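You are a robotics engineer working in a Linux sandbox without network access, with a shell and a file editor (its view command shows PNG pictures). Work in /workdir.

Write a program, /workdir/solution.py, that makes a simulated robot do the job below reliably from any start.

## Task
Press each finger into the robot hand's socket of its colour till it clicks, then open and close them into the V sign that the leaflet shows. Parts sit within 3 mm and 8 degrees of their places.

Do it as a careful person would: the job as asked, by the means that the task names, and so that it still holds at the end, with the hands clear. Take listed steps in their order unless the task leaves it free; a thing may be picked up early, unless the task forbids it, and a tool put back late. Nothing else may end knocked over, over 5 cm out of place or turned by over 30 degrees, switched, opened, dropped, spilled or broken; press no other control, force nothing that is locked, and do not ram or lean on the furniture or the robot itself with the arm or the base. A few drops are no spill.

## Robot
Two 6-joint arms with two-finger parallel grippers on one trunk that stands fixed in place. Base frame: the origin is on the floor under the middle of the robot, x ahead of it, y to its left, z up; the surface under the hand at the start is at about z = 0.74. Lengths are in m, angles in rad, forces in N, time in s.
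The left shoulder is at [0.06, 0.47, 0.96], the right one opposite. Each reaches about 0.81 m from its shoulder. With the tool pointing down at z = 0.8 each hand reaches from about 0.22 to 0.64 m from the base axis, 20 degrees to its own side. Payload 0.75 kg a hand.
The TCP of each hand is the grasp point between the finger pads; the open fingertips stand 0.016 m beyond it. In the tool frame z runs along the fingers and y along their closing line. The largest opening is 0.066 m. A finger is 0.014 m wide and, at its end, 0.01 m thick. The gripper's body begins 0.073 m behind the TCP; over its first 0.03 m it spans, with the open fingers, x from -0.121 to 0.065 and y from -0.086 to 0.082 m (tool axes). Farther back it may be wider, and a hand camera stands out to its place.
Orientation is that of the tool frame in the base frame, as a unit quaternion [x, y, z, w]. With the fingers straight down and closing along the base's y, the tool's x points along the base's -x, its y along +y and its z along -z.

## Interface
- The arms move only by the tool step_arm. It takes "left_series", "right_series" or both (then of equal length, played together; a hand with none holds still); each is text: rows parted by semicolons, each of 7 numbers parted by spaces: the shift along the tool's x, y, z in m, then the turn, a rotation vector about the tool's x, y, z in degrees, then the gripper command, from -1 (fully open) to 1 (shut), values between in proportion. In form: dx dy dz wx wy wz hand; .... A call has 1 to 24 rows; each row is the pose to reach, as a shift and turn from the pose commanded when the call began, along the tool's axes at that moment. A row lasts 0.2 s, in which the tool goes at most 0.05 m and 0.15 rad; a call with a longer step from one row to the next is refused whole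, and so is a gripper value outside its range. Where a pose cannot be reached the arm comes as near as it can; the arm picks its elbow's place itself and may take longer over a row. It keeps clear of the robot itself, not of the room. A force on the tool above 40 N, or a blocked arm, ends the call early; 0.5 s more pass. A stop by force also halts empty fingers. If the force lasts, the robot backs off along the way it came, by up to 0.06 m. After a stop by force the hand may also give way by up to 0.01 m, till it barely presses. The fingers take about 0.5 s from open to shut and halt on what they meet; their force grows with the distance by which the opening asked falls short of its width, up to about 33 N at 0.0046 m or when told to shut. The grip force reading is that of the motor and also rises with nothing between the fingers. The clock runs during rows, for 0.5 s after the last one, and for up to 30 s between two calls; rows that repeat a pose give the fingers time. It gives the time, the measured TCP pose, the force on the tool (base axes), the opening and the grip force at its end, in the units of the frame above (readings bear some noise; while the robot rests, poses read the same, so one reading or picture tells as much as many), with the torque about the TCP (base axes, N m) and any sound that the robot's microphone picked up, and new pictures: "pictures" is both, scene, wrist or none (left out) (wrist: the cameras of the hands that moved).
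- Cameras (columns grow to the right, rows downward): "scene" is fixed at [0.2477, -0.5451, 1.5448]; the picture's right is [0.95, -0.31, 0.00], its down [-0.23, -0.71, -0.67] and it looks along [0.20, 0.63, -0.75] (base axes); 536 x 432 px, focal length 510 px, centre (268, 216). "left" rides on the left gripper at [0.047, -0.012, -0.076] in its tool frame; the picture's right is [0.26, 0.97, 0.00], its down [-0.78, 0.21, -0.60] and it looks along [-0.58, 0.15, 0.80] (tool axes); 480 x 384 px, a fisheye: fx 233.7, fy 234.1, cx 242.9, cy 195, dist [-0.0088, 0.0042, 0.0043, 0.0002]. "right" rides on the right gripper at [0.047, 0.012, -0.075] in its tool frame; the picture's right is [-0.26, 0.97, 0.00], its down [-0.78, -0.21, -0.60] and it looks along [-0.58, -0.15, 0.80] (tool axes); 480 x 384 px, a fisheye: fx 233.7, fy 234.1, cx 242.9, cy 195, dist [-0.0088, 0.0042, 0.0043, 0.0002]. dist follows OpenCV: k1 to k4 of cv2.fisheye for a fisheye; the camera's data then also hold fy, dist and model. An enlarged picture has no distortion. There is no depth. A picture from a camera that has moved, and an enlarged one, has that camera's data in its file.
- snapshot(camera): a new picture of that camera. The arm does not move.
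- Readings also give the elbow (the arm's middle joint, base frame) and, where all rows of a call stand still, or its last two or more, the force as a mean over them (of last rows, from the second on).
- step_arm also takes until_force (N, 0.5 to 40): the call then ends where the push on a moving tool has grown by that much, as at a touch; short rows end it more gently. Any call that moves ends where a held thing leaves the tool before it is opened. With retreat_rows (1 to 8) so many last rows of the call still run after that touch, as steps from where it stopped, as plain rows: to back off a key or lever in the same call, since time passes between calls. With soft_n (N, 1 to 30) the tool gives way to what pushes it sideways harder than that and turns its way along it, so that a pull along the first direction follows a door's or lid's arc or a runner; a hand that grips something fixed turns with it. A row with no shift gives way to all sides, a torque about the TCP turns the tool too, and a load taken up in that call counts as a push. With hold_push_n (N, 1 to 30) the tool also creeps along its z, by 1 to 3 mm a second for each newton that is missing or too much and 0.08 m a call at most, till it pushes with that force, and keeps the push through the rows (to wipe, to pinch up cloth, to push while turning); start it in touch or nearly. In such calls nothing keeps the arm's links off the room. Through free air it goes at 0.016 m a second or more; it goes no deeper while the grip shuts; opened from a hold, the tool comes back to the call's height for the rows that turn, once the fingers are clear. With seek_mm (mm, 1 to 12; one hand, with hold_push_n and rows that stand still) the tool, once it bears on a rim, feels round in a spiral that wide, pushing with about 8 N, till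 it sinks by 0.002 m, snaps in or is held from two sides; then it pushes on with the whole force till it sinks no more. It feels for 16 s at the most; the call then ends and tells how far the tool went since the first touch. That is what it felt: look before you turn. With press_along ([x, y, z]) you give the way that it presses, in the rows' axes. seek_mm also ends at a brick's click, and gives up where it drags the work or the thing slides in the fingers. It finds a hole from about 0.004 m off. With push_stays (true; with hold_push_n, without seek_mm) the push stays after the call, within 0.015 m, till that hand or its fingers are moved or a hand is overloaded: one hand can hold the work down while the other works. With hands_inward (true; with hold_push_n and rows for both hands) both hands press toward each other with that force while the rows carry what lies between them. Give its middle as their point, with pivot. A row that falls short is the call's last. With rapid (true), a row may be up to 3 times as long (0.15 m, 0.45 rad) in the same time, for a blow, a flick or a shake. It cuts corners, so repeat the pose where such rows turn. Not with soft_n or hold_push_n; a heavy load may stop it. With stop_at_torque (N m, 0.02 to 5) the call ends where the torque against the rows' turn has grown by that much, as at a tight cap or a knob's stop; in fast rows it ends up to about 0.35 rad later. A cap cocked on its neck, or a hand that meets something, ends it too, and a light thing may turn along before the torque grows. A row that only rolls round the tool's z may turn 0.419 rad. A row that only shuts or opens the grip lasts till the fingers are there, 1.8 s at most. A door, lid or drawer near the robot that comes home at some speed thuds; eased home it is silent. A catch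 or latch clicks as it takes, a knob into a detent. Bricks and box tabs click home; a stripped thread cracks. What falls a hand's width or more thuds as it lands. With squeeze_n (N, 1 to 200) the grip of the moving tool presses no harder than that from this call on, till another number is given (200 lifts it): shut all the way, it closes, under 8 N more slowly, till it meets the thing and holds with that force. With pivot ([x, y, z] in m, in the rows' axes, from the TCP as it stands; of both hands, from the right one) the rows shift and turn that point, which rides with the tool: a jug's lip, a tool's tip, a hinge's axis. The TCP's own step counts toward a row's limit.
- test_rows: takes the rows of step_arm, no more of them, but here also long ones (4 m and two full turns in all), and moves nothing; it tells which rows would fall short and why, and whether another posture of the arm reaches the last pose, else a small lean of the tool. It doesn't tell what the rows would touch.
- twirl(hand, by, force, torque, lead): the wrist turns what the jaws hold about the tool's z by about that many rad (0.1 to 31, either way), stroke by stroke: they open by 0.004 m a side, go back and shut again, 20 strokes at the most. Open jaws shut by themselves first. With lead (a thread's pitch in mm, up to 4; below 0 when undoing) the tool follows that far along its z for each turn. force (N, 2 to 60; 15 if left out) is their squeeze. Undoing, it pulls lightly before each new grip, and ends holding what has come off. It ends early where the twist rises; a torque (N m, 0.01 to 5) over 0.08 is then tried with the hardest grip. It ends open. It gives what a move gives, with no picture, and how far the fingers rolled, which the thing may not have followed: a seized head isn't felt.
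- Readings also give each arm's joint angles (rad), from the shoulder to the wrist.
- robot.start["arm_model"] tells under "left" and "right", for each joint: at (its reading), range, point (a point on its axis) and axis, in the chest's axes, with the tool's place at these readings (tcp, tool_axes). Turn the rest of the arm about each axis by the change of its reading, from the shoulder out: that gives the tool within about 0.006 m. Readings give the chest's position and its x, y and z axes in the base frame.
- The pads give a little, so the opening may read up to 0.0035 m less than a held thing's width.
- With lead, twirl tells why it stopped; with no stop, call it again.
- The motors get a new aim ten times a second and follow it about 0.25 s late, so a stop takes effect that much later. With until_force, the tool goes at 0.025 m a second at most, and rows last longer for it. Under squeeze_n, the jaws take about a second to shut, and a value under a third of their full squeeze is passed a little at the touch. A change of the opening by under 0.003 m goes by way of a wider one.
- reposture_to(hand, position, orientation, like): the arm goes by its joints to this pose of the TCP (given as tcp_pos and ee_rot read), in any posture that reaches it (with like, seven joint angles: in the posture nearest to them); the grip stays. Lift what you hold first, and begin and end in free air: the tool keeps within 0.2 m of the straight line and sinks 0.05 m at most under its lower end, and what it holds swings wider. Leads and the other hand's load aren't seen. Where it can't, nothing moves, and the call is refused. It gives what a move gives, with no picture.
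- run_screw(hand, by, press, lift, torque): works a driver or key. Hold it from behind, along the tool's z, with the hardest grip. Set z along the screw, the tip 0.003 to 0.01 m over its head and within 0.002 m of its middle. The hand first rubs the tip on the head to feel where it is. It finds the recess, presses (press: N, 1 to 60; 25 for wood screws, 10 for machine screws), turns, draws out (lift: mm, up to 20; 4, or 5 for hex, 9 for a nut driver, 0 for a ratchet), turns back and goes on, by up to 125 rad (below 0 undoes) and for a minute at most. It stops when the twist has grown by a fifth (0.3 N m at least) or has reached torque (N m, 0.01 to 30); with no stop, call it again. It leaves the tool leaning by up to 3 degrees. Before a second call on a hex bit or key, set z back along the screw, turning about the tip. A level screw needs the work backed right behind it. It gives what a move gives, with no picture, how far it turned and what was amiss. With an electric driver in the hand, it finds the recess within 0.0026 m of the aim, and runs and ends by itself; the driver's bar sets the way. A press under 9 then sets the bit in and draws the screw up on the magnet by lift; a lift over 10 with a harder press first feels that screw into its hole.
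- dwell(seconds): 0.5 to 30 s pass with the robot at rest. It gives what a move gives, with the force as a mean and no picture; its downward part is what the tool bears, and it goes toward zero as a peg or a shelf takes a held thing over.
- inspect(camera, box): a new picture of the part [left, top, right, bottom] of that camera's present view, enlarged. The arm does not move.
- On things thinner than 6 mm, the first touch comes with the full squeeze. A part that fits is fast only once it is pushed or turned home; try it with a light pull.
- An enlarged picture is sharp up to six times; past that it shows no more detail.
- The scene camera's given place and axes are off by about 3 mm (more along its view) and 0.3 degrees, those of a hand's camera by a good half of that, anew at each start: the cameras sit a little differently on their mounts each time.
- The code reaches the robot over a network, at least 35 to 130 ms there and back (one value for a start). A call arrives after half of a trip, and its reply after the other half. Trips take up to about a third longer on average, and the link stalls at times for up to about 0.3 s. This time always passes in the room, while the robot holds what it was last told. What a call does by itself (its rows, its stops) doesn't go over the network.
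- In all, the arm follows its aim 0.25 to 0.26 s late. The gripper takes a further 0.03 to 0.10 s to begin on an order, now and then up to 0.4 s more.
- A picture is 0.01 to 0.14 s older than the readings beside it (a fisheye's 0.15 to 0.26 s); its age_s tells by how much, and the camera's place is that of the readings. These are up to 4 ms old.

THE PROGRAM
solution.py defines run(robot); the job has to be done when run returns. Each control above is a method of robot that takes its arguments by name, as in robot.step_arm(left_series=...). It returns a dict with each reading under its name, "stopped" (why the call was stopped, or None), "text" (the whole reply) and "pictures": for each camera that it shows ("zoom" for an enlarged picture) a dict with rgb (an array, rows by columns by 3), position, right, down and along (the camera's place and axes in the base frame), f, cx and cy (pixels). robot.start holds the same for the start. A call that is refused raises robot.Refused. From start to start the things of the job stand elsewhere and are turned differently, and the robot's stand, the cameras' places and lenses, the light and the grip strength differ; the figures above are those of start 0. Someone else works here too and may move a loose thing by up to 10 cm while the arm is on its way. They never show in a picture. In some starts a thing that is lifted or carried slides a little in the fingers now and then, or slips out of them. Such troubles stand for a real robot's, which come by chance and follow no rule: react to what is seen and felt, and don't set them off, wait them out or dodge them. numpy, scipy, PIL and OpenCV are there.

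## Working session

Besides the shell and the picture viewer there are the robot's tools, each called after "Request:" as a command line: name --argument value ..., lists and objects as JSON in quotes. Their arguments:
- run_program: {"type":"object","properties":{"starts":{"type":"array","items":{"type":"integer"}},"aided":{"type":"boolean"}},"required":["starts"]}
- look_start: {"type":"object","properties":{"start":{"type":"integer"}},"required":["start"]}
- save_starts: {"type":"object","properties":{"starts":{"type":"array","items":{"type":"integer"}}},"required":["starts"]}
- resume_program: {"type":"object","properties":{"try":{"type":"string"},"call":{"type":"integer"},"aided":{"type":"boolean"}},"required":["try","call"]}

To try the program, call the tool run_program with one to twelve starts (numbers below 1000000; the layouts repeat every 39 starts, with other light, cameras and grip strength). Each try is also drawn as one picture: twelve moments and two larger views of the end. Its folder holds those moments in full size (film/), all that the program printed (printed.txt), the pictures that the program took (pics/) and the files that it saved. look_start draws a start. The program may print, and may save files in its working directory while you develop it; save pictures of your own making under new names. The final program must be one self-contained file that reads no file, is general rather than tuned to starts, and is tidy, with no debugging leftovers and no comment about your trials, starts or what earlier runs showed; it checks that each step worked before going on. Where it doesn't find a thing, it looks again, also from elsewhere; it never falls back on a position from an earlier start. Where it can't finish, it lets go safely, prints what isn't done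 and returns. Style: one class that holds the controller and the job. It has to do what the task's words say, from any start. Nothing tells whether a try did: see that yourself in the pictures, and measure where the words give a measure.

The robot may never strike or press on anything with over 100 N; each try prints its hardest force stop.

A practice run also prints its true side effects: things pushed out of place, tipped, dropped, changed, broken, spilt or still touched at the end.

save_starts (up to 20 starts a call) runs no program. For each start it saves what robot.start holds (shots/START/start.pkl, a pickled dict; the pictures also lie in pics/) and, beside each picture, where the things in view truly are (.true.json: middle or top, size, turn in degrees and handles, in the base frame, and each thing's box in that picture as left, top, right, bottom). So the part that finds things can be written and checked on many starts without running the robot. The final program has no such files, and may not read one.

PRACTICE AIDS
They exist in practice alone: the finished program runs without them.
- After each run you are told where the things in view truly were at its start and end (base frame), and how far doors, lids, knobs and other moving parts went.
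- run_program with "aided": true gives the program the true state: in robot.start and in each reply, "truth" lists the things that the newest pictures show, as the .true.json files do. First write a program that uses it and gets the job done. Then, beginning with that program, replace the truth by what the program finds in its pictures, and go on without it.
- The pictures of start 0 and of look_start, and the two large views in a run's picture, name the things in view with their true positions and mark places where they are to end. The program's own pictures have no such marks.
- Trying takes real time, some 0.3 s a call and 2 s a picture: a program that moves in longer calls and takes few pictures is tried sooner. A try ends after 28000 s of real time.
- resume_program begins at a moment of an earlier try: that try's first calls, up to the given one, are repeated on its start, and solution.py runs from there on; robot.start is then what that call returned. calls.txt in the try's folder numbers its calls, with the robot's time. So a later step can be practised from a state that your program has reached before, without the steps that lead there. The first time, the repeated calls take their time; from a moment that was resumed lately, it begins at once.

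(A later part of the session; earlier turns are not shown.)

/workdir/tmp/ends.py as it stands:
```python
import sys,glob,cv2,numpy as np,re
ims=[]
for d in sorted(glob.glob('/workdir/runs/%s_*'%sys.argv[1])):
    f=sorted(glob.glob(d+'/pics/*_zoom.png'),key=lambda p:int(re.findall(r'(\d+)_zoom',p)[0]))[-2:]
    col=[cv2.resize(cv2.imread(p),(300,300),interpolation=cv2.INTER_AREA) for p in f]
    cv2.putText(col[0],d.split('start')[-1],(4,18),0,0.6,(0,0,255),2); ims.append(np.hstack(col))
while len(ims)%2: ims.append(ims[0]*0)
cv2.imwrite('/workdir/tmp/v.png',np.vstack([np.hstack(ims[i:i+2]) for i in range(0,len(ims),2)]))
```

View /workdir/tmp/v.png

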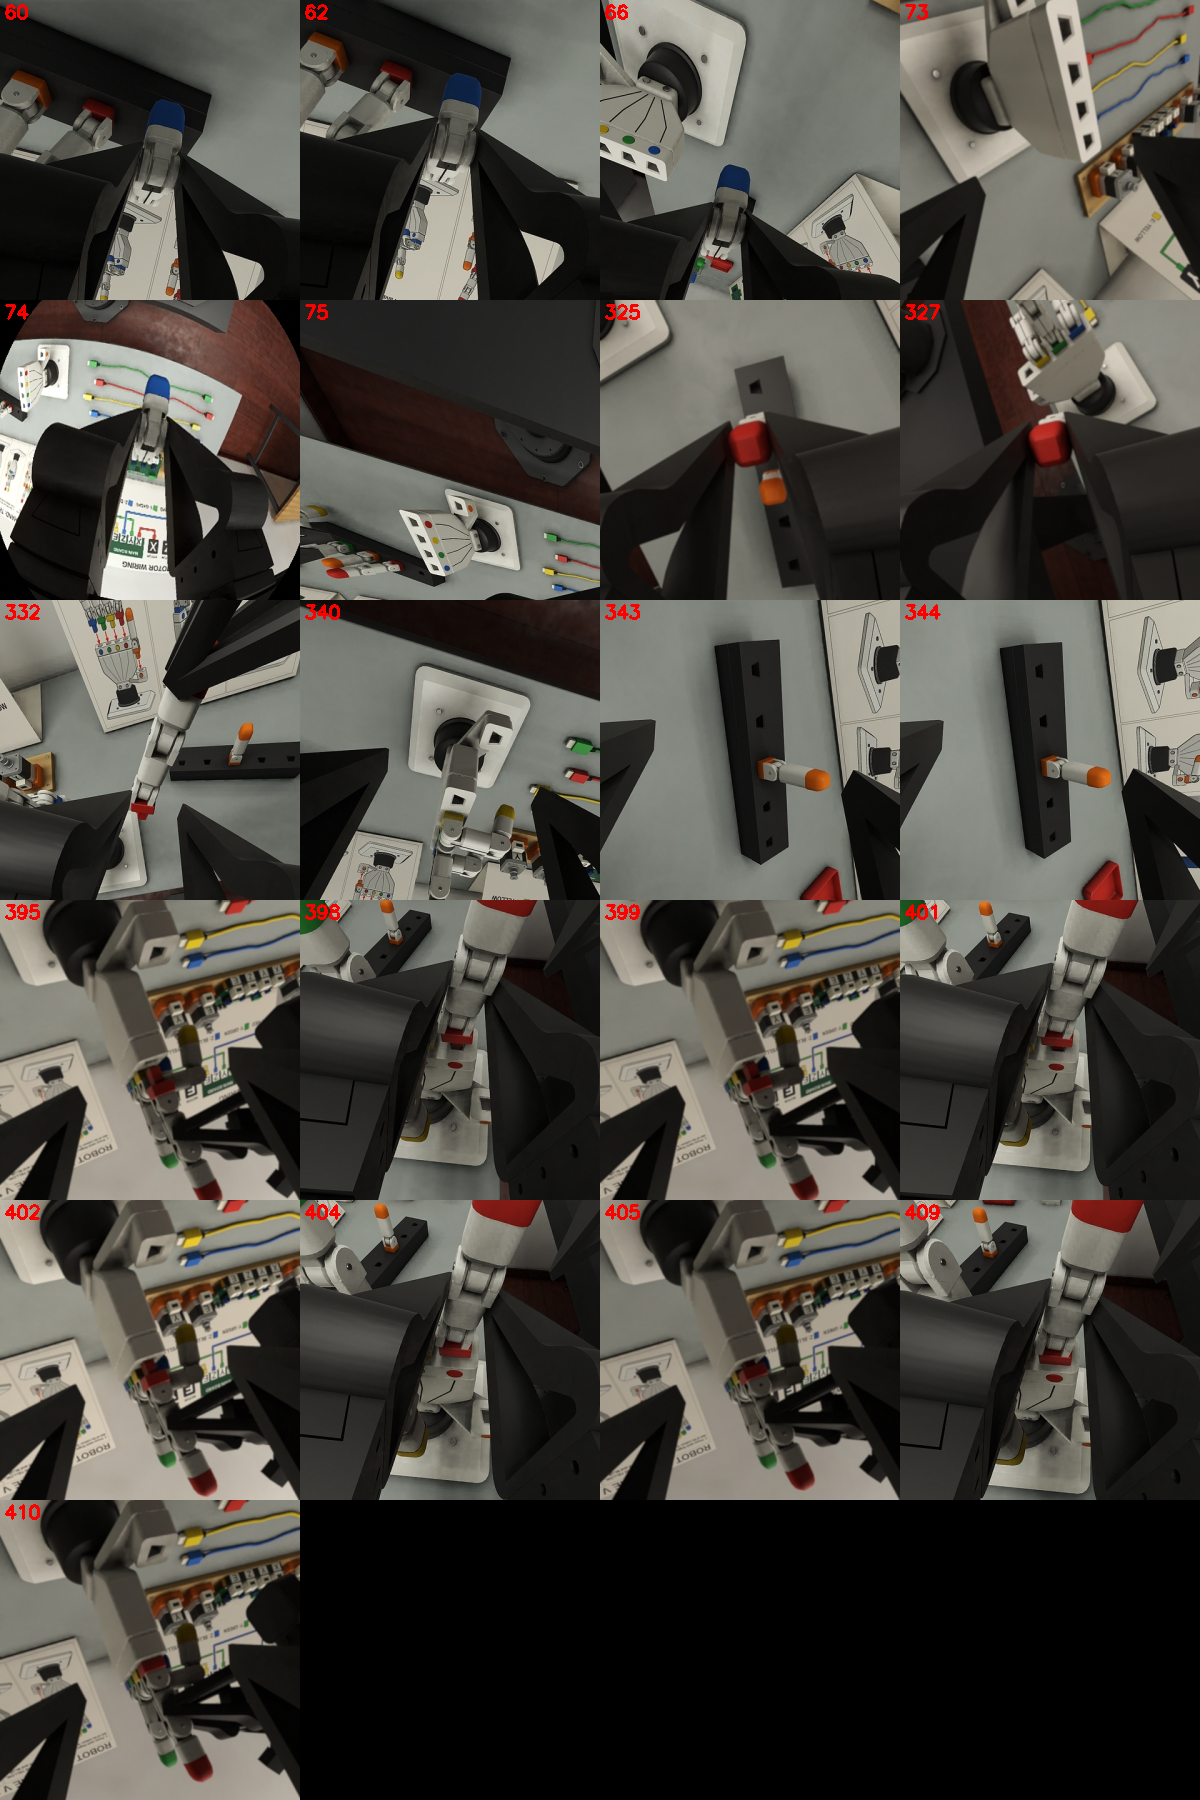

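Request:
run_program --starts '[312,325,327,336,338,350]'

```text
start 312: the program ran to its end; ended at 1608 s after 933 calls; force stops 0; side effects: none; picture: runs/036_start312/film.png
truly, at the start (base frame, m): printed robot hand middle [0.438, 0.141, 0.818], turned -3.0 degrees; printed index finger middle [0.45, -0.131, 0.78], turned -56.0 degrees; printed long finger middle [0.526, -0.245, 0.78], turned -56.0 degrees; printed ring finger middle [0.501, -0.207, 0.78], turned -56.0 degrees; printed little finger middle [0.423, -0.093, 0.78], turned -56.0 degrees; printed thumb middle [0.475, -0.169, 0.78], turned -56.0 degrees; index finger tip middle [0.456, -0.14, 0.85], turned to 0.0 degrees (shut 0.0, open 95.0); ring finger tip middle [0.497, -0.201, 0.852], turned to 0.0 degrees (shut 0.0, open 95.0); index finger link middle [0.452, -0.134, 0.814], turned to 0.0 degrees (shut 0.0, open 95.0); thumb tip middle [0.475, -0.169, 0.82], turned to 0.0 degrees (shut 0.0, open 95.0); little finger link middle [0.409, -0.102, 0.795], turned to 85.0 degrees (shut 0.0, open 95.0); little finger tip middle [0.394, -0.114, 0.782], turned to 85.0 degrees (shut 0.0, open 95.0); ring finger link middle [0.5, -0.205, 0.814], turned to 0.0 degrees (shut 0.0, open 95.0); long finger link middle [0.507, -0.258, 0.795], turned to 85.0 degrees (shut 0.0, open 95.0); finger holder middle [0.482, -0.164, 0.758], turned -56.0 degrees; long finger tip middle [0.487, -0.274, 0.777], turned to 85.0 degrees (shut 0.0, open 95.0)
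truly, at the end (base frame, m): printed robot hand middle [0.405, 0.081, 0.818], turned -61.0 degrees; printed index finger middle [0.422, 0.051, 0.9], turned -61.0 degrees; printed long finger middle [0.411, 0.072, 0.9], turned -62.0 degrees; printed ring finger middle [0.399, 0.093, 0.9], turned -62.0 degrees; printed little finger middle [0.388, 0.114, 0.9], turned -61.0 degrees; printed thumb middle [0.414, 0.015, 0.838], turned -61.0 degrees; heater cover middle [0.456, -0.53, 0.818], turned -90.0 degrees; new nozzle middle [0.416, -0.405, 0.766], turned 90.0 degrees; nozzle block middle [0.416, -0.405, 0.753], turned -90.0 degrees; red plug middle [0.386, 0.362, 0.746], turned 180.0 degrees; green plug middle [0.341, 0.335, 0.746], turned 180.0 degrees; little finger link middle [0.373, 0.106, 0.915], turned to 87.3 degrees (shut 0.0, open 95.0); yellow plug middle [0.431, 0.327, 0.746], turned 180.0 degrees; long finger tip middle [0.405, 0.077, 0.978], turned to 6.2 degrees (shut 0.0, open 95.0); blue plug middle [0.476, 0.352, 0.746], turned 180.0 degrees; little finger tip middle [0.357, 0.095, 0.903], turned to 85.1 degrees (shut 0.0, open 95.0)
truly, parts that move: index finger tip turns from 0 (shut) to 95 (open) degrees: 0 at the start, 0 to 0.1 on the way, 0.1 at the end; ring finger tip turns from 0 (shut) to 95 (open) degrees: 0 at the start, 0 to 85.5 on the way, 85.5 at the end; index finger link turns from 0 (shut) to 95 (open) degrees: 0 at the start, 0 to 1.6 on the way, 1.6 at the end; thumb tip turns from 0 (shut) to 95 (open) degrees: 0 at the start, 0 to 84.1 on the way, 84.1 at the end; little finger link turns from 0 (shut) to 95 (open) degrees: 85 at the start, 85 to 87.3 on the way, 87.3 at the end; little finger tip turns from 0 (shut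) to 95 (open) degrees: 85 at the start, 85 to 85.1 on the way, 85.1 at the end; ring finger link turns from 0 (shut) to 95 (open) degrees: 0 at the start, 0 to 84 on the way, 84 at the end; long finger link turns from 0 (shut) to 95 (open) degrees: 85 at the start, 0.3 to 88.5 on the way, 0.3 at the end
The hand shows the V sign.

start 325: the program ran to its end; ended at 1740 s after 862 calls; force stops 0; side effects: none; picture: runs/036_start325/film.png
truly, at the start (base frame, m): printed robot hand middle [0.495, 0.115, 0.818], turned 18.0 degrees; printed index finger middle [0.398, -0.066, 0.78], turned -94.0 degrees; printed long finger middle [0.389, -0.204, 0.78], turned -94.0 degrees; printed ring finger middle [0.392, -0.158, 0.78], turned -94.0 degrees; printed little finger middle [0.401, -0.02, 0.78], turned -94.0 degrees; printed thumb middle [0.395, -0.112, 0.78], turned -94.0 degrees; ring finger tip middle [0.393, -0.151, 0.852], turned to 0.0 degrees (shut 0.0, open 95.0); index finger tip middle [0.398, -0.078, 0.85], turned to 0.0 degrees (shut 0.0, open 95.0); thumb tip middle [0.395, -0.112, 0.82], turned to 0.0 degrees (shut 0.0, open 95.0); ring finger link middle [0.393, -0.155, 0.814], turned to 0.0 degrees (shut 0.0, open 95.0); index finger link middle [0.398, -0.07, 0.814], turned to 0.0 degrees (shut 0.0, open 95.0); long finger link middle [0.366, -0.202, 0.795], turned to 85.0 degrees (shut 0.0, open 95.0); little finger link middle [0.383, -0.019, 0.795], turned to 85.0 degrees (shut 0.0, open 95.0); little finger tip middle [0.364, -0.019, 0.782], turned to 85.0 degrees (shut 0.0, open 95.0); long finger tip middle [0.341, -0.202, 0.777], turned to 85.0 degrees (shut 0.0, open 95.0); finger holder middle [0.403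, -0.112, 0.758], turned -94.0 degrees
truly, at the end (base frame, m): printed robot hand middle [0.458, 0.15, 0.818], turned -89.0 degrees; printed index finger middle [0.458, 0.115, 0.9], turned -89.0 degrees; printed long finger middle [0.458, 0.139, 0.9], turned -89.0 degrees; printed ring finger middle [0.457, 0.163, 0.9], turned -89.0 degrees; printed little finger middle [0.457, 0.187, 0.9], turned -89.0 degrees; printed thumb middle [0.435, 0.087, 0.838], turned -89.0 degrees; heater cover middle [0.456, -0.53, 0.818], turned -90.0 degrees; little finger link middle [0.44, 0.187, 0.915], turned to 88.0 degrees (shut 0.0, open 95.0); little finger tip middle [0.421, 0.185, 0.902], turned to 85.1 degrees (shut 0.0, open 95.0); new nozzle middle [0.416, -0.405, 0.766], turned 90.0 degrees; long finger tip middle [0.457, 0.147, 0.978], turned to 1.6 degrees (shut 0.0, open 95.0); ring finger link middle [0.437, 0.163, 0.917], turned to 83.5 degrees (shut 0.0, open 95.0); ring finger tip middle [0.414, 0.161, 0.902], turned to 87.8 degrees (shut 0.0, open 95.0); nozzle block middle [0.416, -0.405, 0.753], turned -90.0 degrees; red plug middle [0.386, 0.363, 0.746], turned -180.0 degrees; green plug middle [0.341, 0.336, 0.746], turned -180.0 degrees
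truly, parts that move: ring finger tip turns from 0 (shut) to 95 (open) degrees: 0 at the start, 0 to 87.8 on the way, 87.8 at the end; index finger tip turns from 0 (shut) to 95 (open) degrees: 0 at the start, 0 to 0.1 on the way, 0.1 at the end; thumb tip turns from 0 (shut) to 95 (open) degrees: 0 at the start, 0 to 84.5 on the way, 84.5 at the end; ring finger link turns from 0 (shut) to 95 (open) degrees: 0 at the start, 0 to 83.5 on the way, 83.5 at the end; index finger link turns from 0 (shut) to 95 (open) degrees: 0 at the start, 0 to 0 on the way, 0 at the end; long finger link turns from 0 (shut) to 95 (open) degrees: 85 at the start, -0 to 88.2 on the way, 0 at the end; little finger link turns from 0 (shut) to 95 (open) degrees: 85 at the start, 85 to 88 on the way, 88 at the end; little finger tip turns from 0 (shut) to 95 (open) degrees: 85 at the start, 85 to 85.2 on the way, 85.1 at the end
Setback: the yellow finger doesn't go into its socket
Setback: the yellow finger doesn't go into its socket
The hand shows the V sign.

start 327: the program ran to its end; ended at 1619 s after 785 calls; force stops 0; side effects: none; picture: runs/036_start327/film.png
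truly, at the start (base frame, m): printed robot hand middle [0.562, 0.018, 0.818], turned 80.0 degrees; printed index finger middle [0.332, -0.138, 0.78], turned -90.0 degrees; printed long finger middle [0.331, -0.276, 0.78], turned -90.0 degrees; printed ring finger middle [0.332, -0.23, 0.78], turned -90.0 degrees; printed little finger middle [0.331, -0.092, 0.78], turned -90.0 degrees; printed thumb middle [0.332, -0.184, 0.78], turned -90.0 degrees; ring finger tip middle [0.332, -0.223, 0.852], turned to 0.0 degrees (shut 0.0, open 95.0); index finger tip middle [0.332, -0.15, 0.85], turned to 0.0 degrees (shut 0.0, open 95.0); thumb tip middle [0.332, -0.184, 0.82], turned to 0.0 degrees (shut 0.0, open 95.0); ring finger link middle [0.332, -0.227, 0.814], turned to 0.0 degrees (shut 0.0, open 95.0); index finger link middle [0.332, -0.142, 0.814], turned to 0.0 degrees (shut 0.0, open 95.0); long finger link middle [0.308, -0.276, 0.795], turned to 85.0 degrees (shut 0.0, open 95.0); finger holder middle [0.34, -0.184, 0.758], turned -90.0 degrees; long finger tip middle [0.283, -0.278, 0.777], turned to 85.0 degrees (shut 0.0, open 95.0); little finger link middle [0.313, -0.092, 0.795], turned to 85.0 degrees (shut 0.0, open 95.0); little finger tip middle [0.295, -0.093, 0.782], turned to 85.0 degrees (shut 0.0, open 95.0)
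truly, at the end (base frame, m): printed robot hand middle [0.396, 0.033, 0.818], turned -87.0 degrees; printed index finger middle [0.398, -0.002, 0.9], turned -87.0 degrees; printed long finger middle [0.397, 0.022, 0.9], turned -87.0 degrees; printed ring finger middle [0.396, 0.046, 0.9], turned -88.0 degrees; printed little finger middle [0.394, 0.07, 0.9], turned -87.0 degrees; printed thumb middle [0.376, -0.031, 0.838], turned -87.0 degrees; new nozzle middle [0.416, -0.505, 0.766], turned 90.0 degrees; heater cover middle [0.456, -0.63, 0.818], turned -90.0 degrees; nozzle block middle [0.416, -0.505, 0.753], turned -90.0 degrees; red plug middle [0.386, 0.262, 0.746], turned 180.0 degrees; green plug middle [0.341, 0.235, 0.746], turned 180.0 degrees; finger holder middle [0.337, -0.185, 0.758], turned -90.0 degrees; little finger link middle [0.377, 0.069, 0.915], turned to 87.1 degrees (shut 0.0, open 95.0); scrap tray middle [0.556, -0.505, 0.751], turned -90.0 degrees; little finger tip middle [0.359, 0.066, 0.903], turned to 84.9 degrees (shut 0.0, open 95.0); yellow plug middle [0.431, 0.227, 0.746], turned 180.0 degrees
truly, parts that move: ring finger tip turns from 0 (shut) to 95 (open) degrees: 0 at the start, 0 to 92.1 on the way, 92.1 at the end; index finger tip turns from 0 (shut) to 95 (open) degrees: 0 at the start, 0 to 0.6 on the way, 0 at the end; thumb tip turns from 0 (shut) to 95 (open) degrees: 0 at the start, 0 to 83.9 on the way, 83.9 at the end; ring finger link turns from 0 (shut) to 95 (open) degrees: 0 at the start, 0 to 82.5 on the way, 82.5 at the end; index finger link turns from 0 (shut) to 95 (open) degrees: 0 at the start, 0 to 0.8 on the way, 0.8 at the end; long finger link turns from 0 (shut) to 95 (open) degrees: 85 at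 the start, -0 to 87.4 on the way, 0 at the end; long finger tip turns from 0 (shut) to 95 (open) degrees: 85 at the start, 0.4 to 85.4 on the way, 0.4 at the end; little finger link turns from 0 (shut) to 95 (open) degrees: 85 at the start, 84.5 to 87.1 on the way, 87.1 at the end
The hand shows the V sign.

start 336: the program ran to its end; ended at 1563 s after 763 calls; force stops 0; side effects: none; picture: runs/036_start336/film.png
truly, at the start (base frame, m): printed robot hand middle [0.359, 0.1, 0.818], turned 84.0 degrees; printed index finger middle [0.403, -0.072, 0.78], turned -114.0 degrees; printed long finger middle [0.348, -0.198, 0.78], turned -114.0 degrees; printed ring finger middle [0.366, -0.156, 0.78], turned -114.0 degrees; printed little finger middle [0.421, -0.029, 0.78], turned -114.0 degrees; printed thumb middle [0.385, -0.114, 0.78], turned -114.0 degrees; ring finger tip middle [0.369, -0.15, 0.852], turned to 0.0 degrees (shut 0.0, open 95.0); index finger tip middle [0.399, -0.083, 0.85], turned to 0.0 degrees (shut 0.0, open 95.0); ring finger link middle [0.367, -0.154, 0.814], turned to 0.0 degrees (shut 0.0, open 95.0); thumb tip middle [0.385, -0.114, 0.82], turned to 0.0 degrees (shut 0.0, open 95.0); long finger link middle [0.326, -0.188, 0.795], turned to 85.0 degrees (shut 0.0, open 95.0); index finger link middle [0.402, -0.076, 0.814], turned to 0.0 degrees (shut 0.0, open 95.0); long finger tip middle [0.303, -0.18, 0.777], turned to 85.0 degrees (shut 0.0, open 95.0); finger holder middle [0.392, -0.117, 0.758], turned -114.0 degrees; little finger link middle [0.405, -0.022, 0.795], turned to 85.0 degrees (shut 0.0, open 95.0); little finger tip middle [0.387, -0.016, 0.782], turned to 85.0 degrees (shut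 0.0, open 95.0)
truly, at the end (base frame, m): printed robot hand middle [0.355, 0.138, 0.818], turned 108.0 degrees; printed index finger middle [0.344, 0.171, 0.9], turned 109.0 degrees; printed long finger middle [0.351, 0.148, 0.9], turned 108.0 degrees; printed ring finger middle [0.359, 0.125, 0.9], turned 108.0 degrees; printed little finger middle [0.366, 0.102, 0.9], turned 108.0 degrees; printed thumb middle [0.358, 0.205, 0.838], turned 109.0 degrees; heater cover middle [0.356, -0.53, 0.818], turned -90.0 degrees; index finger tip middle [0.341, 0.182, 0.97], turned to 0.1 degrees (shut 0.0, open 95.0); index finger link middle [0.343, 0.175, 0.934], turned to 1.0 degrees (shut 0.0, open 95.0); new nozzle middle [0.316, -0.405, 0.766], turned 90.0 degrees; long finger tip middle [0.355, 0.141, 0.978], turned to 0.0 degrees (shut 0.0, open 95.0); nozzle block middle [0.316, -0.405, 0.753], turned -90.0 degrees; long finger link middle [0.353, 0.145, 0.937], turned to 1.6 degrees (shut 0.0, open 95.0); red plug middle [0.286, 0.362, 0.746], turned 180.0 degrees; thumb tip middle [0.367, 0.18, 0.855], turned to 83.0 degrees (shut 0.0, open 95.0); blue plug middle [0.376, 0.352, 0.746], turned 180.0 degrees
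truly, parts that move: ring finger tip turns from 0 (shut) to 95 (open) degrees: 0 at the start, 0 to 86.1 on the way, 86.1 at the end; index finger tip turns from 0 (shut) to 95 (open) degrees: 0 at the start, 0 to 0.2 on the way, 0.1 at the end; ring finger link turns from 0 (shut) to 95 (open) degrees: 0 at the start, 0 to 84.3 on the way, 84.3 at the end; thumb tip turns from 0 (shut) to 95 (open) degrees: 0 at the start, 0 to 83 on the way, 83 at the end; long finger link turns from 0 (shut) to 95 (open) degrees: 85 at the start, -0 to 86.1 on the way, 1.6 at the end; index finger link turns from 0 (shut) to 95 (open) degrees: 0 at the start, 0 to 1.1 on the way, 1 at the end; long finger tip turns from 0 (shut) to 95 (open) degrees: 85 at the start, -0 to 85.2 on the way, 0 at the end; little finger link turns from 0 (shut) to 95 (open) degrees: 85 at the start, 85 to 87 on the way, 87 at the end
The hand shows the V sign.

start 338: the program ran to its end; ended at 1489 s after 694 calls; force stops 0; side effects: none; picture: runs/036_start338/film.png
truly, at the start (base frame, m): printed robot hand middle [0.363, 0.129, 0.818], turned 10.0 degrees; printed index finger middle [0.446, -0.121, 0.78], turned -97.0 degrees; printed long finger middle [0.429, -0.258, 0.78], turned -97.0 degrees; printed ring finger middle [0.435, -0.212, 0.78], turned -97.0 degrees; printed little finger middle [0.451, -0.075, 0.78], turned -97.0 degrees; printed thumb middle [0.441, -0.167, 0.78], turned -97.0 degrees; index finger tip middle [0.445, -0.133, 0.85], turned to 0.0 degrees (shut 0.0, open 95.0); ring finger tip middle [0.436, -0.205, 0.852], turned to 0.0 degrees (shut 0.0, open 95.0); thumb tip middle [0.441, -0.167, 0.82], turned to 0.0 degrees (shut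 0.0, open 95.0); index finger link middle [0.446, -0.125, 0.814], turned to 0.0 degrees (shut 0.0, open 95.0); ring finger link middle [0.435, -0.21, 0.814], turned to 0.0 degrees (shut 0.0, open 95.0); little finger link middle [0.434, -0.073, 0.795], turned to 85.0 degrees (shut 0.0, open 95.0); little finger tip middle [0.415, -0.072, 0.782], turned to 85.0 degrees (shut 0.0, open 95.0); long finger link middle [0.406, -0.255, 0.795], turned to 85.0 degrees (shut 0.0, open 95.0); long finger tip middle [0.381, -0.254, 0.777], turned to 85.0 degrees (shut 0.0, open 95.0); finger holder middle [0.449, -0.168, 0.758], turned -97.0 degrees
truly, at the end (base frame, m): printed robot hand middle [0.365, 0.128, 0.818], turned 10.0 degrees; printed index finger middle [0.399, 0.134, 0.9], turned 10.0 degrees; printed long finger middle [0.375, 0.13, 0.9], turned 12.0 degrees; printed ring finger middle [0.352, 0.126, 0.9], turned 10.0 degrees; printed little finger middle [0.328, 0.122, 0.9], turned 11.0 degrees; printed thumb middle [0.431, 0.115, 0.838], turned 9.0 degrees; heater cover middle [0.356, -0.53, 0.818], turned -90.0 degrees; new nozzle middle [0.316, -0.405, 0.766], turned 90.0 degrees; long finger tip middle [0.368, 0.128, 0.978], turned to 0.0 degrees (shut 0.0, open 95.0); nozzle block middle [0.316, -0.405, 0.753], turned -90.0 degrees; index finger tip middle [0.411, 0.136, 0.97], turned to 0.4 degrees (shut 0.0, open 95.0); red plug middle [0.286, 0.362, 0.746], turned 180.0 degrees; long finger link middle [0.373, 0.129, 0.937], turned to 0.0 degrees (shut 0.0, open 95.0); index finger link middle [0.403, 0.135, 0.934], turned to 0.1 degrees (shut 0.0, open 95.0); blue plug middle [0.376, 0.352, 0.746], turned 180.0 degrees; yellow plug middle [0.331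, 0.327, 0.746], turned 180.0 degrees
truly, parts that move: index finger tip turns from 0 (shut) to 95 (open) degrees: 0 at the start, 0 to 0.4 on the way, 0.4 at the end; ring finger tip turns from 0 (shut) to 95 (open) degrees: 0 at the start, 0 to 88.2 on the way, 88.2 at the end; thumb tip turns from 0 (shut) to 95 (open) degrees: 0 at the start, 0 to 87.4 on the way, 87.4 at the end; index finger link turns from 0 (shut) to 95 (open) degrees: 0 at the start, 0 to 0.8 on the way, 0.1 at the end; ring finger link turns from 0 (shut) to 95 (open) degrees: 0 at the start, 0 to 82.9 on the way, 82.9 at the end; little finger link turns from 0 (shut) to 95 (open) degrees: 85 at the start, 85 to 87.3 on the way, 87.3 at the end; little finger tip turns from 0 (shut) to 95 (open) degrees: 85 at the start, 85 to 85.3 on the way, 85.3 at the end; long finger link turns from 0 (shut) to 95 (open) degrees: 85 at the start, -0 to 86.2 on the way, 0 at the end
Setback: no free way for the left arm
The hand shows the V sign.

start 350: the program ran to its end; ended at 1612 s after 792 calls; force stops 0; side effects: none; picture: runs/036_start350/film.png
truly, at the start (base frame, m): printed robot hand middle [0.568, -0.089, 0.818], turned 89.0 degrees; printed index finger middle [0.339, -0.105, 0.78], turned -80.0 degrees; printed long finger middle [0.363, -0.241, 0.78], turned -80.0 degrees; printed ring finger middle [0.356, -0.196, 0.78], turned -80.0 degrees; printed little finger middle [0.33, -0.06, 0.78], turned -80.0 degrees; printed thumb middle [0.347, -0.15, 0.78], turned -80.0 degrees; index finger tip middle [0.341, -0.117, 0.85], turned to 0.0 degrees (shut 0.0, open 95.0); little finger link middle [0.313, -0.063, 0.795], turned to 85.0 degrees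 (shut 0.0, open 95.0); index finger link middle [0.34, -0.109, 0.814], turned to 0.0 degrees (shut 0.0, open 95.0); little finger tip middle [0.295, -0.068, 0.782], turned to 85.0 degrees (shut 0.0, open 95.0); thumb tip middle [0.347, -0.15, 0.82], turned to 0.0 degrees (shut 0.0, open 95.0); ring finger tip middle [0.354, -0.189, 0.852], turned to 0.0 degrees (shut 0.0, open 95.0); ring finger link middle [0.355, -0.193, 0.814], turned to 0.0 degrees (shut 0.0, open 95.0); long finger link middle [0.341, -0.245, 0.795], turned to 85.0 degrees (shut 0.0, open 95.0); finger holder middle [0.355, -0.149, 0.758], turned -80.0 degrees; long finger tip middle [0.317, -0.252, 0.777], turned to 85.0 degrees (shut 0.0, open 95.0)
truly, at the end (base frame, m): printed robot hand middle [0.455, 0.029, 0.818], turned -58.0 degrees; printed index finger middle [0.473, -0.001, 0.9], turned -58.0 degrees; printed long finger middle [0.461, 0.02, 0.9], turned -58.0 degrees; printed ring finger middle [0.448, 0.04, 0.9], turned -58.0 degrees; printed little finger middle [0.435, 0.061, 0.9], turned -59.0 degrees; printed thumb middle [0.467, -0.037, 0.838], turned -58.0 degrees; heater cover middle [0.456, -0.58, 0.818], turned -90.0 degrees; new nozzle middle [0.416, -0.455, 0.766], turned 90.0 degrees; nozzle block middle [0.416, -0.455, 0.753], turned -90.0 degrees; red plug middle [0.386, 0.312, 0.746], turned 180.0 degrees; green plug middle [0.341, 0.285, 0.746], turned 180.0 degrees; yellow plug middle [0.431, 0.277, 0.746], turned 180.0 degrees; blue plug middle [0.476, 0.302, 0.746], turned 180.0 degrees; scrap tray middle [0.556, -0.455, 0.751], turned -90.0 degrees
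truly, parts that move: index finger tip turns from 0 (shut) to 95 (open) degrees: 0 at the start, 0 to 0.1 on the way, 0.1 at the end; little finger link turns from 0 (shut) to 95 (open) degrees: 85 at the start, 85 to 87.2 on the way, 87.2 at the end; index finger link turns from 0 (shut) to 95 (open) degrees: 0 at the start, 0 to 1.5 on the way, 1.4 at the end; little finger tip turns from 0 (shut) to 95 (open) degrees: 85 at the start, 84.9 to 85.2 on the way, 85.2 at the end; thumb tip turns from 0 (shut) to 95 (open) degrees: 0 at the start, 0 to 85.6 on the way, 85.6 at the end; ring finger tip turns from 0 (shut) to 95 (open) degrees: 0 at the start, 0 to 88.2 on the way, 88.2 at the end; ring finger link turns from 0 (shut) to 95 (open) degrees: 0 at the start, 0 to 86.5 on the way, 86.5 at the end; long finger link turns from 0 (shut) to 95 (open) degrees: 85 at the start, -0 to 87 on the way, 0 at the end
The hand shows the V sign.
```

```bash
cd /workdir && cmp solution.py tmp/sol_v1.py && echo same && wc -l solution.py && python -m py_compile solution.py && python tmp/ends.py 036; ls
```

```text
same
2006 solution.py
__pycache__
bak.sh
build.py
dev
mont.py
pics
runs
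shots
solution.py
src
start0
tmp
tr.sh
ts.sh
```

View /workdir/tmp/v.png

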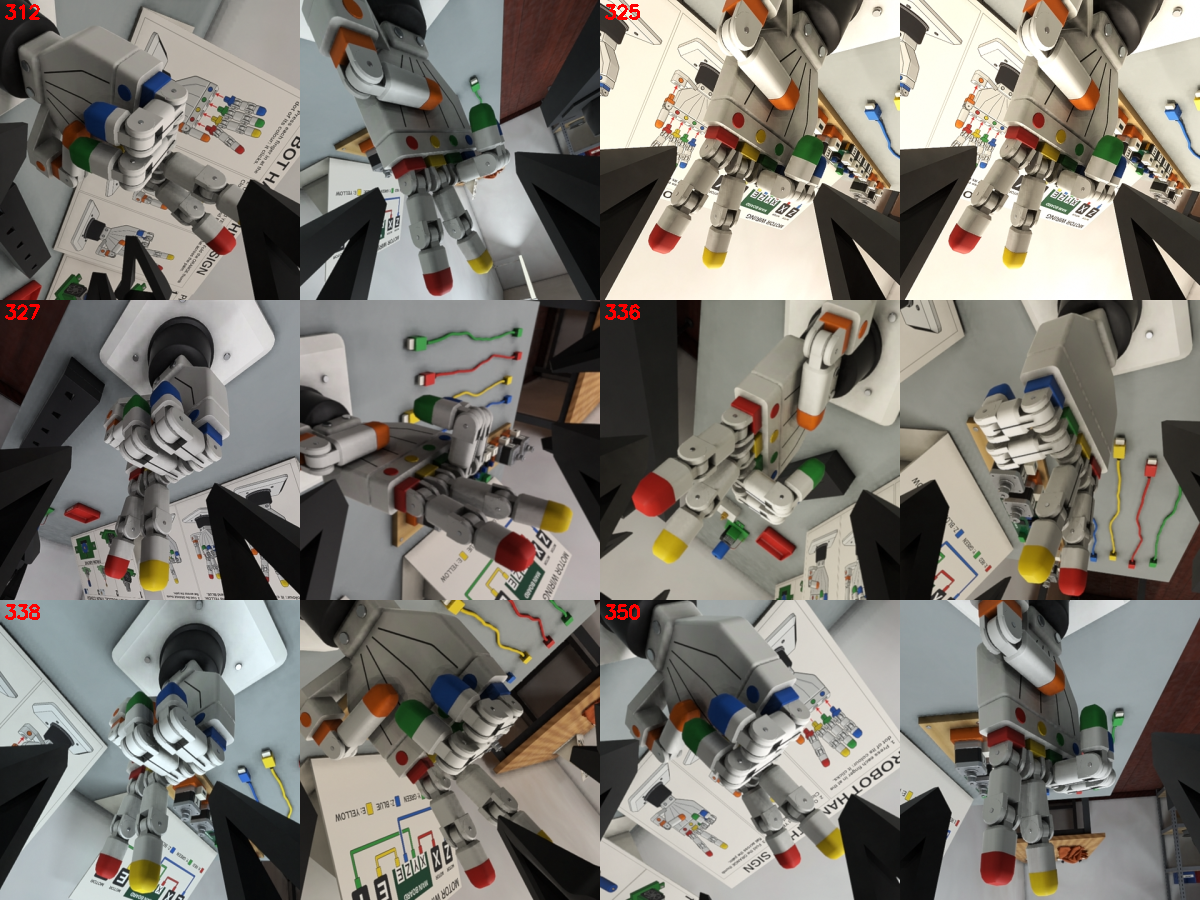

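```bash
cd /workdir && ls runs | tail -22; for d in runs/036*; do echo "== $d"; ls $d | head -20; done | head -80
```

```text
032_start85
032_start95
032_start97
033_start78
034_start200
034_start201
034_start203
034_start205
034_start206
034_start211
035_start218
035_start222
035_start224
035_start226
035_start227
035_start231
036_start312
036_start325
036_start327
036_start336
036_start338
036_start350
== runs/036_start312
calls.txt
film
film.png
pics
printed.txt
solution.py
== runs/036_start325
calls.txt
film
film.png
pics
printed.txt
solution.py
== runs/036_start327
calls.txt
film
film.png
pics
printed.txt
solution.py
== runs/036_start336
calls.txt
film
film.png
pics
printed.txt
solution.py
== runs/036_start338
calls.txt
film
film.png
pics
printed.txt
solution.py
== runs/036_start350
calls.txt
film
film.png
pics
printed.txt
solution.py
```

```bash
cd /workdir && for d in runs/034* runs/035* runs/036*; do echo "== $d  $(cmp -s $d/solution.py solution.py && echo same-program)"; cat $d/printed.txt | cut -c1-200 | head -12; done; grep -n "open(\|pickle\|truth\|np.load\|imread" solution.py | head
```

```text
== runs/034_start200  same-program
The hand shows the V sign.
== runs/034_start201  same-program
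The hand shows the V sign.
== runs/034_start203  same-program
The hand shows the V sign.
== runs/034_start205  same-program
The hand shows the V sign.
== runs/034_start206  same-program
The hand shows the V sign.
== runs/034_start211  same-program
The hand shows the V sign.
== runs/035_start218  same-program
The hand shows the V sign.
== runs/035_start222  same-program
The hand shows the V sign.
== runs/035_start224  same-program
The hand shows the V sign.
== runs/035_start226  same-program
Setback: the left camera doesn't find the hand
Setback: the left camera doesn't find the right
Setback: the left arm doesn't settle on its mark
The hand shows the V sign.
== runs/035_start227  same-program
The hand shows the V sign.
== runs/035_start231  same-program
The hand shows the V sign.
== runs/036_start312  same-program
The hand shows the V sign.
== runs/036_start325  same-program
Setback: the yellow finger doesn't go into its socket
Setback: the yellow finger doesn't go into its socket
The hand shows the V sign.
== runs/036_start327  same-program
The hand shows the V sign.
== runs/036_start336  same-program
The hand shows the V sign.
== runs/036_start338  same-program
Setback: no free way for the left arm
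The hand shows the V sign.
== runs/036_start350  same-program
The hand shows the V sign.
```

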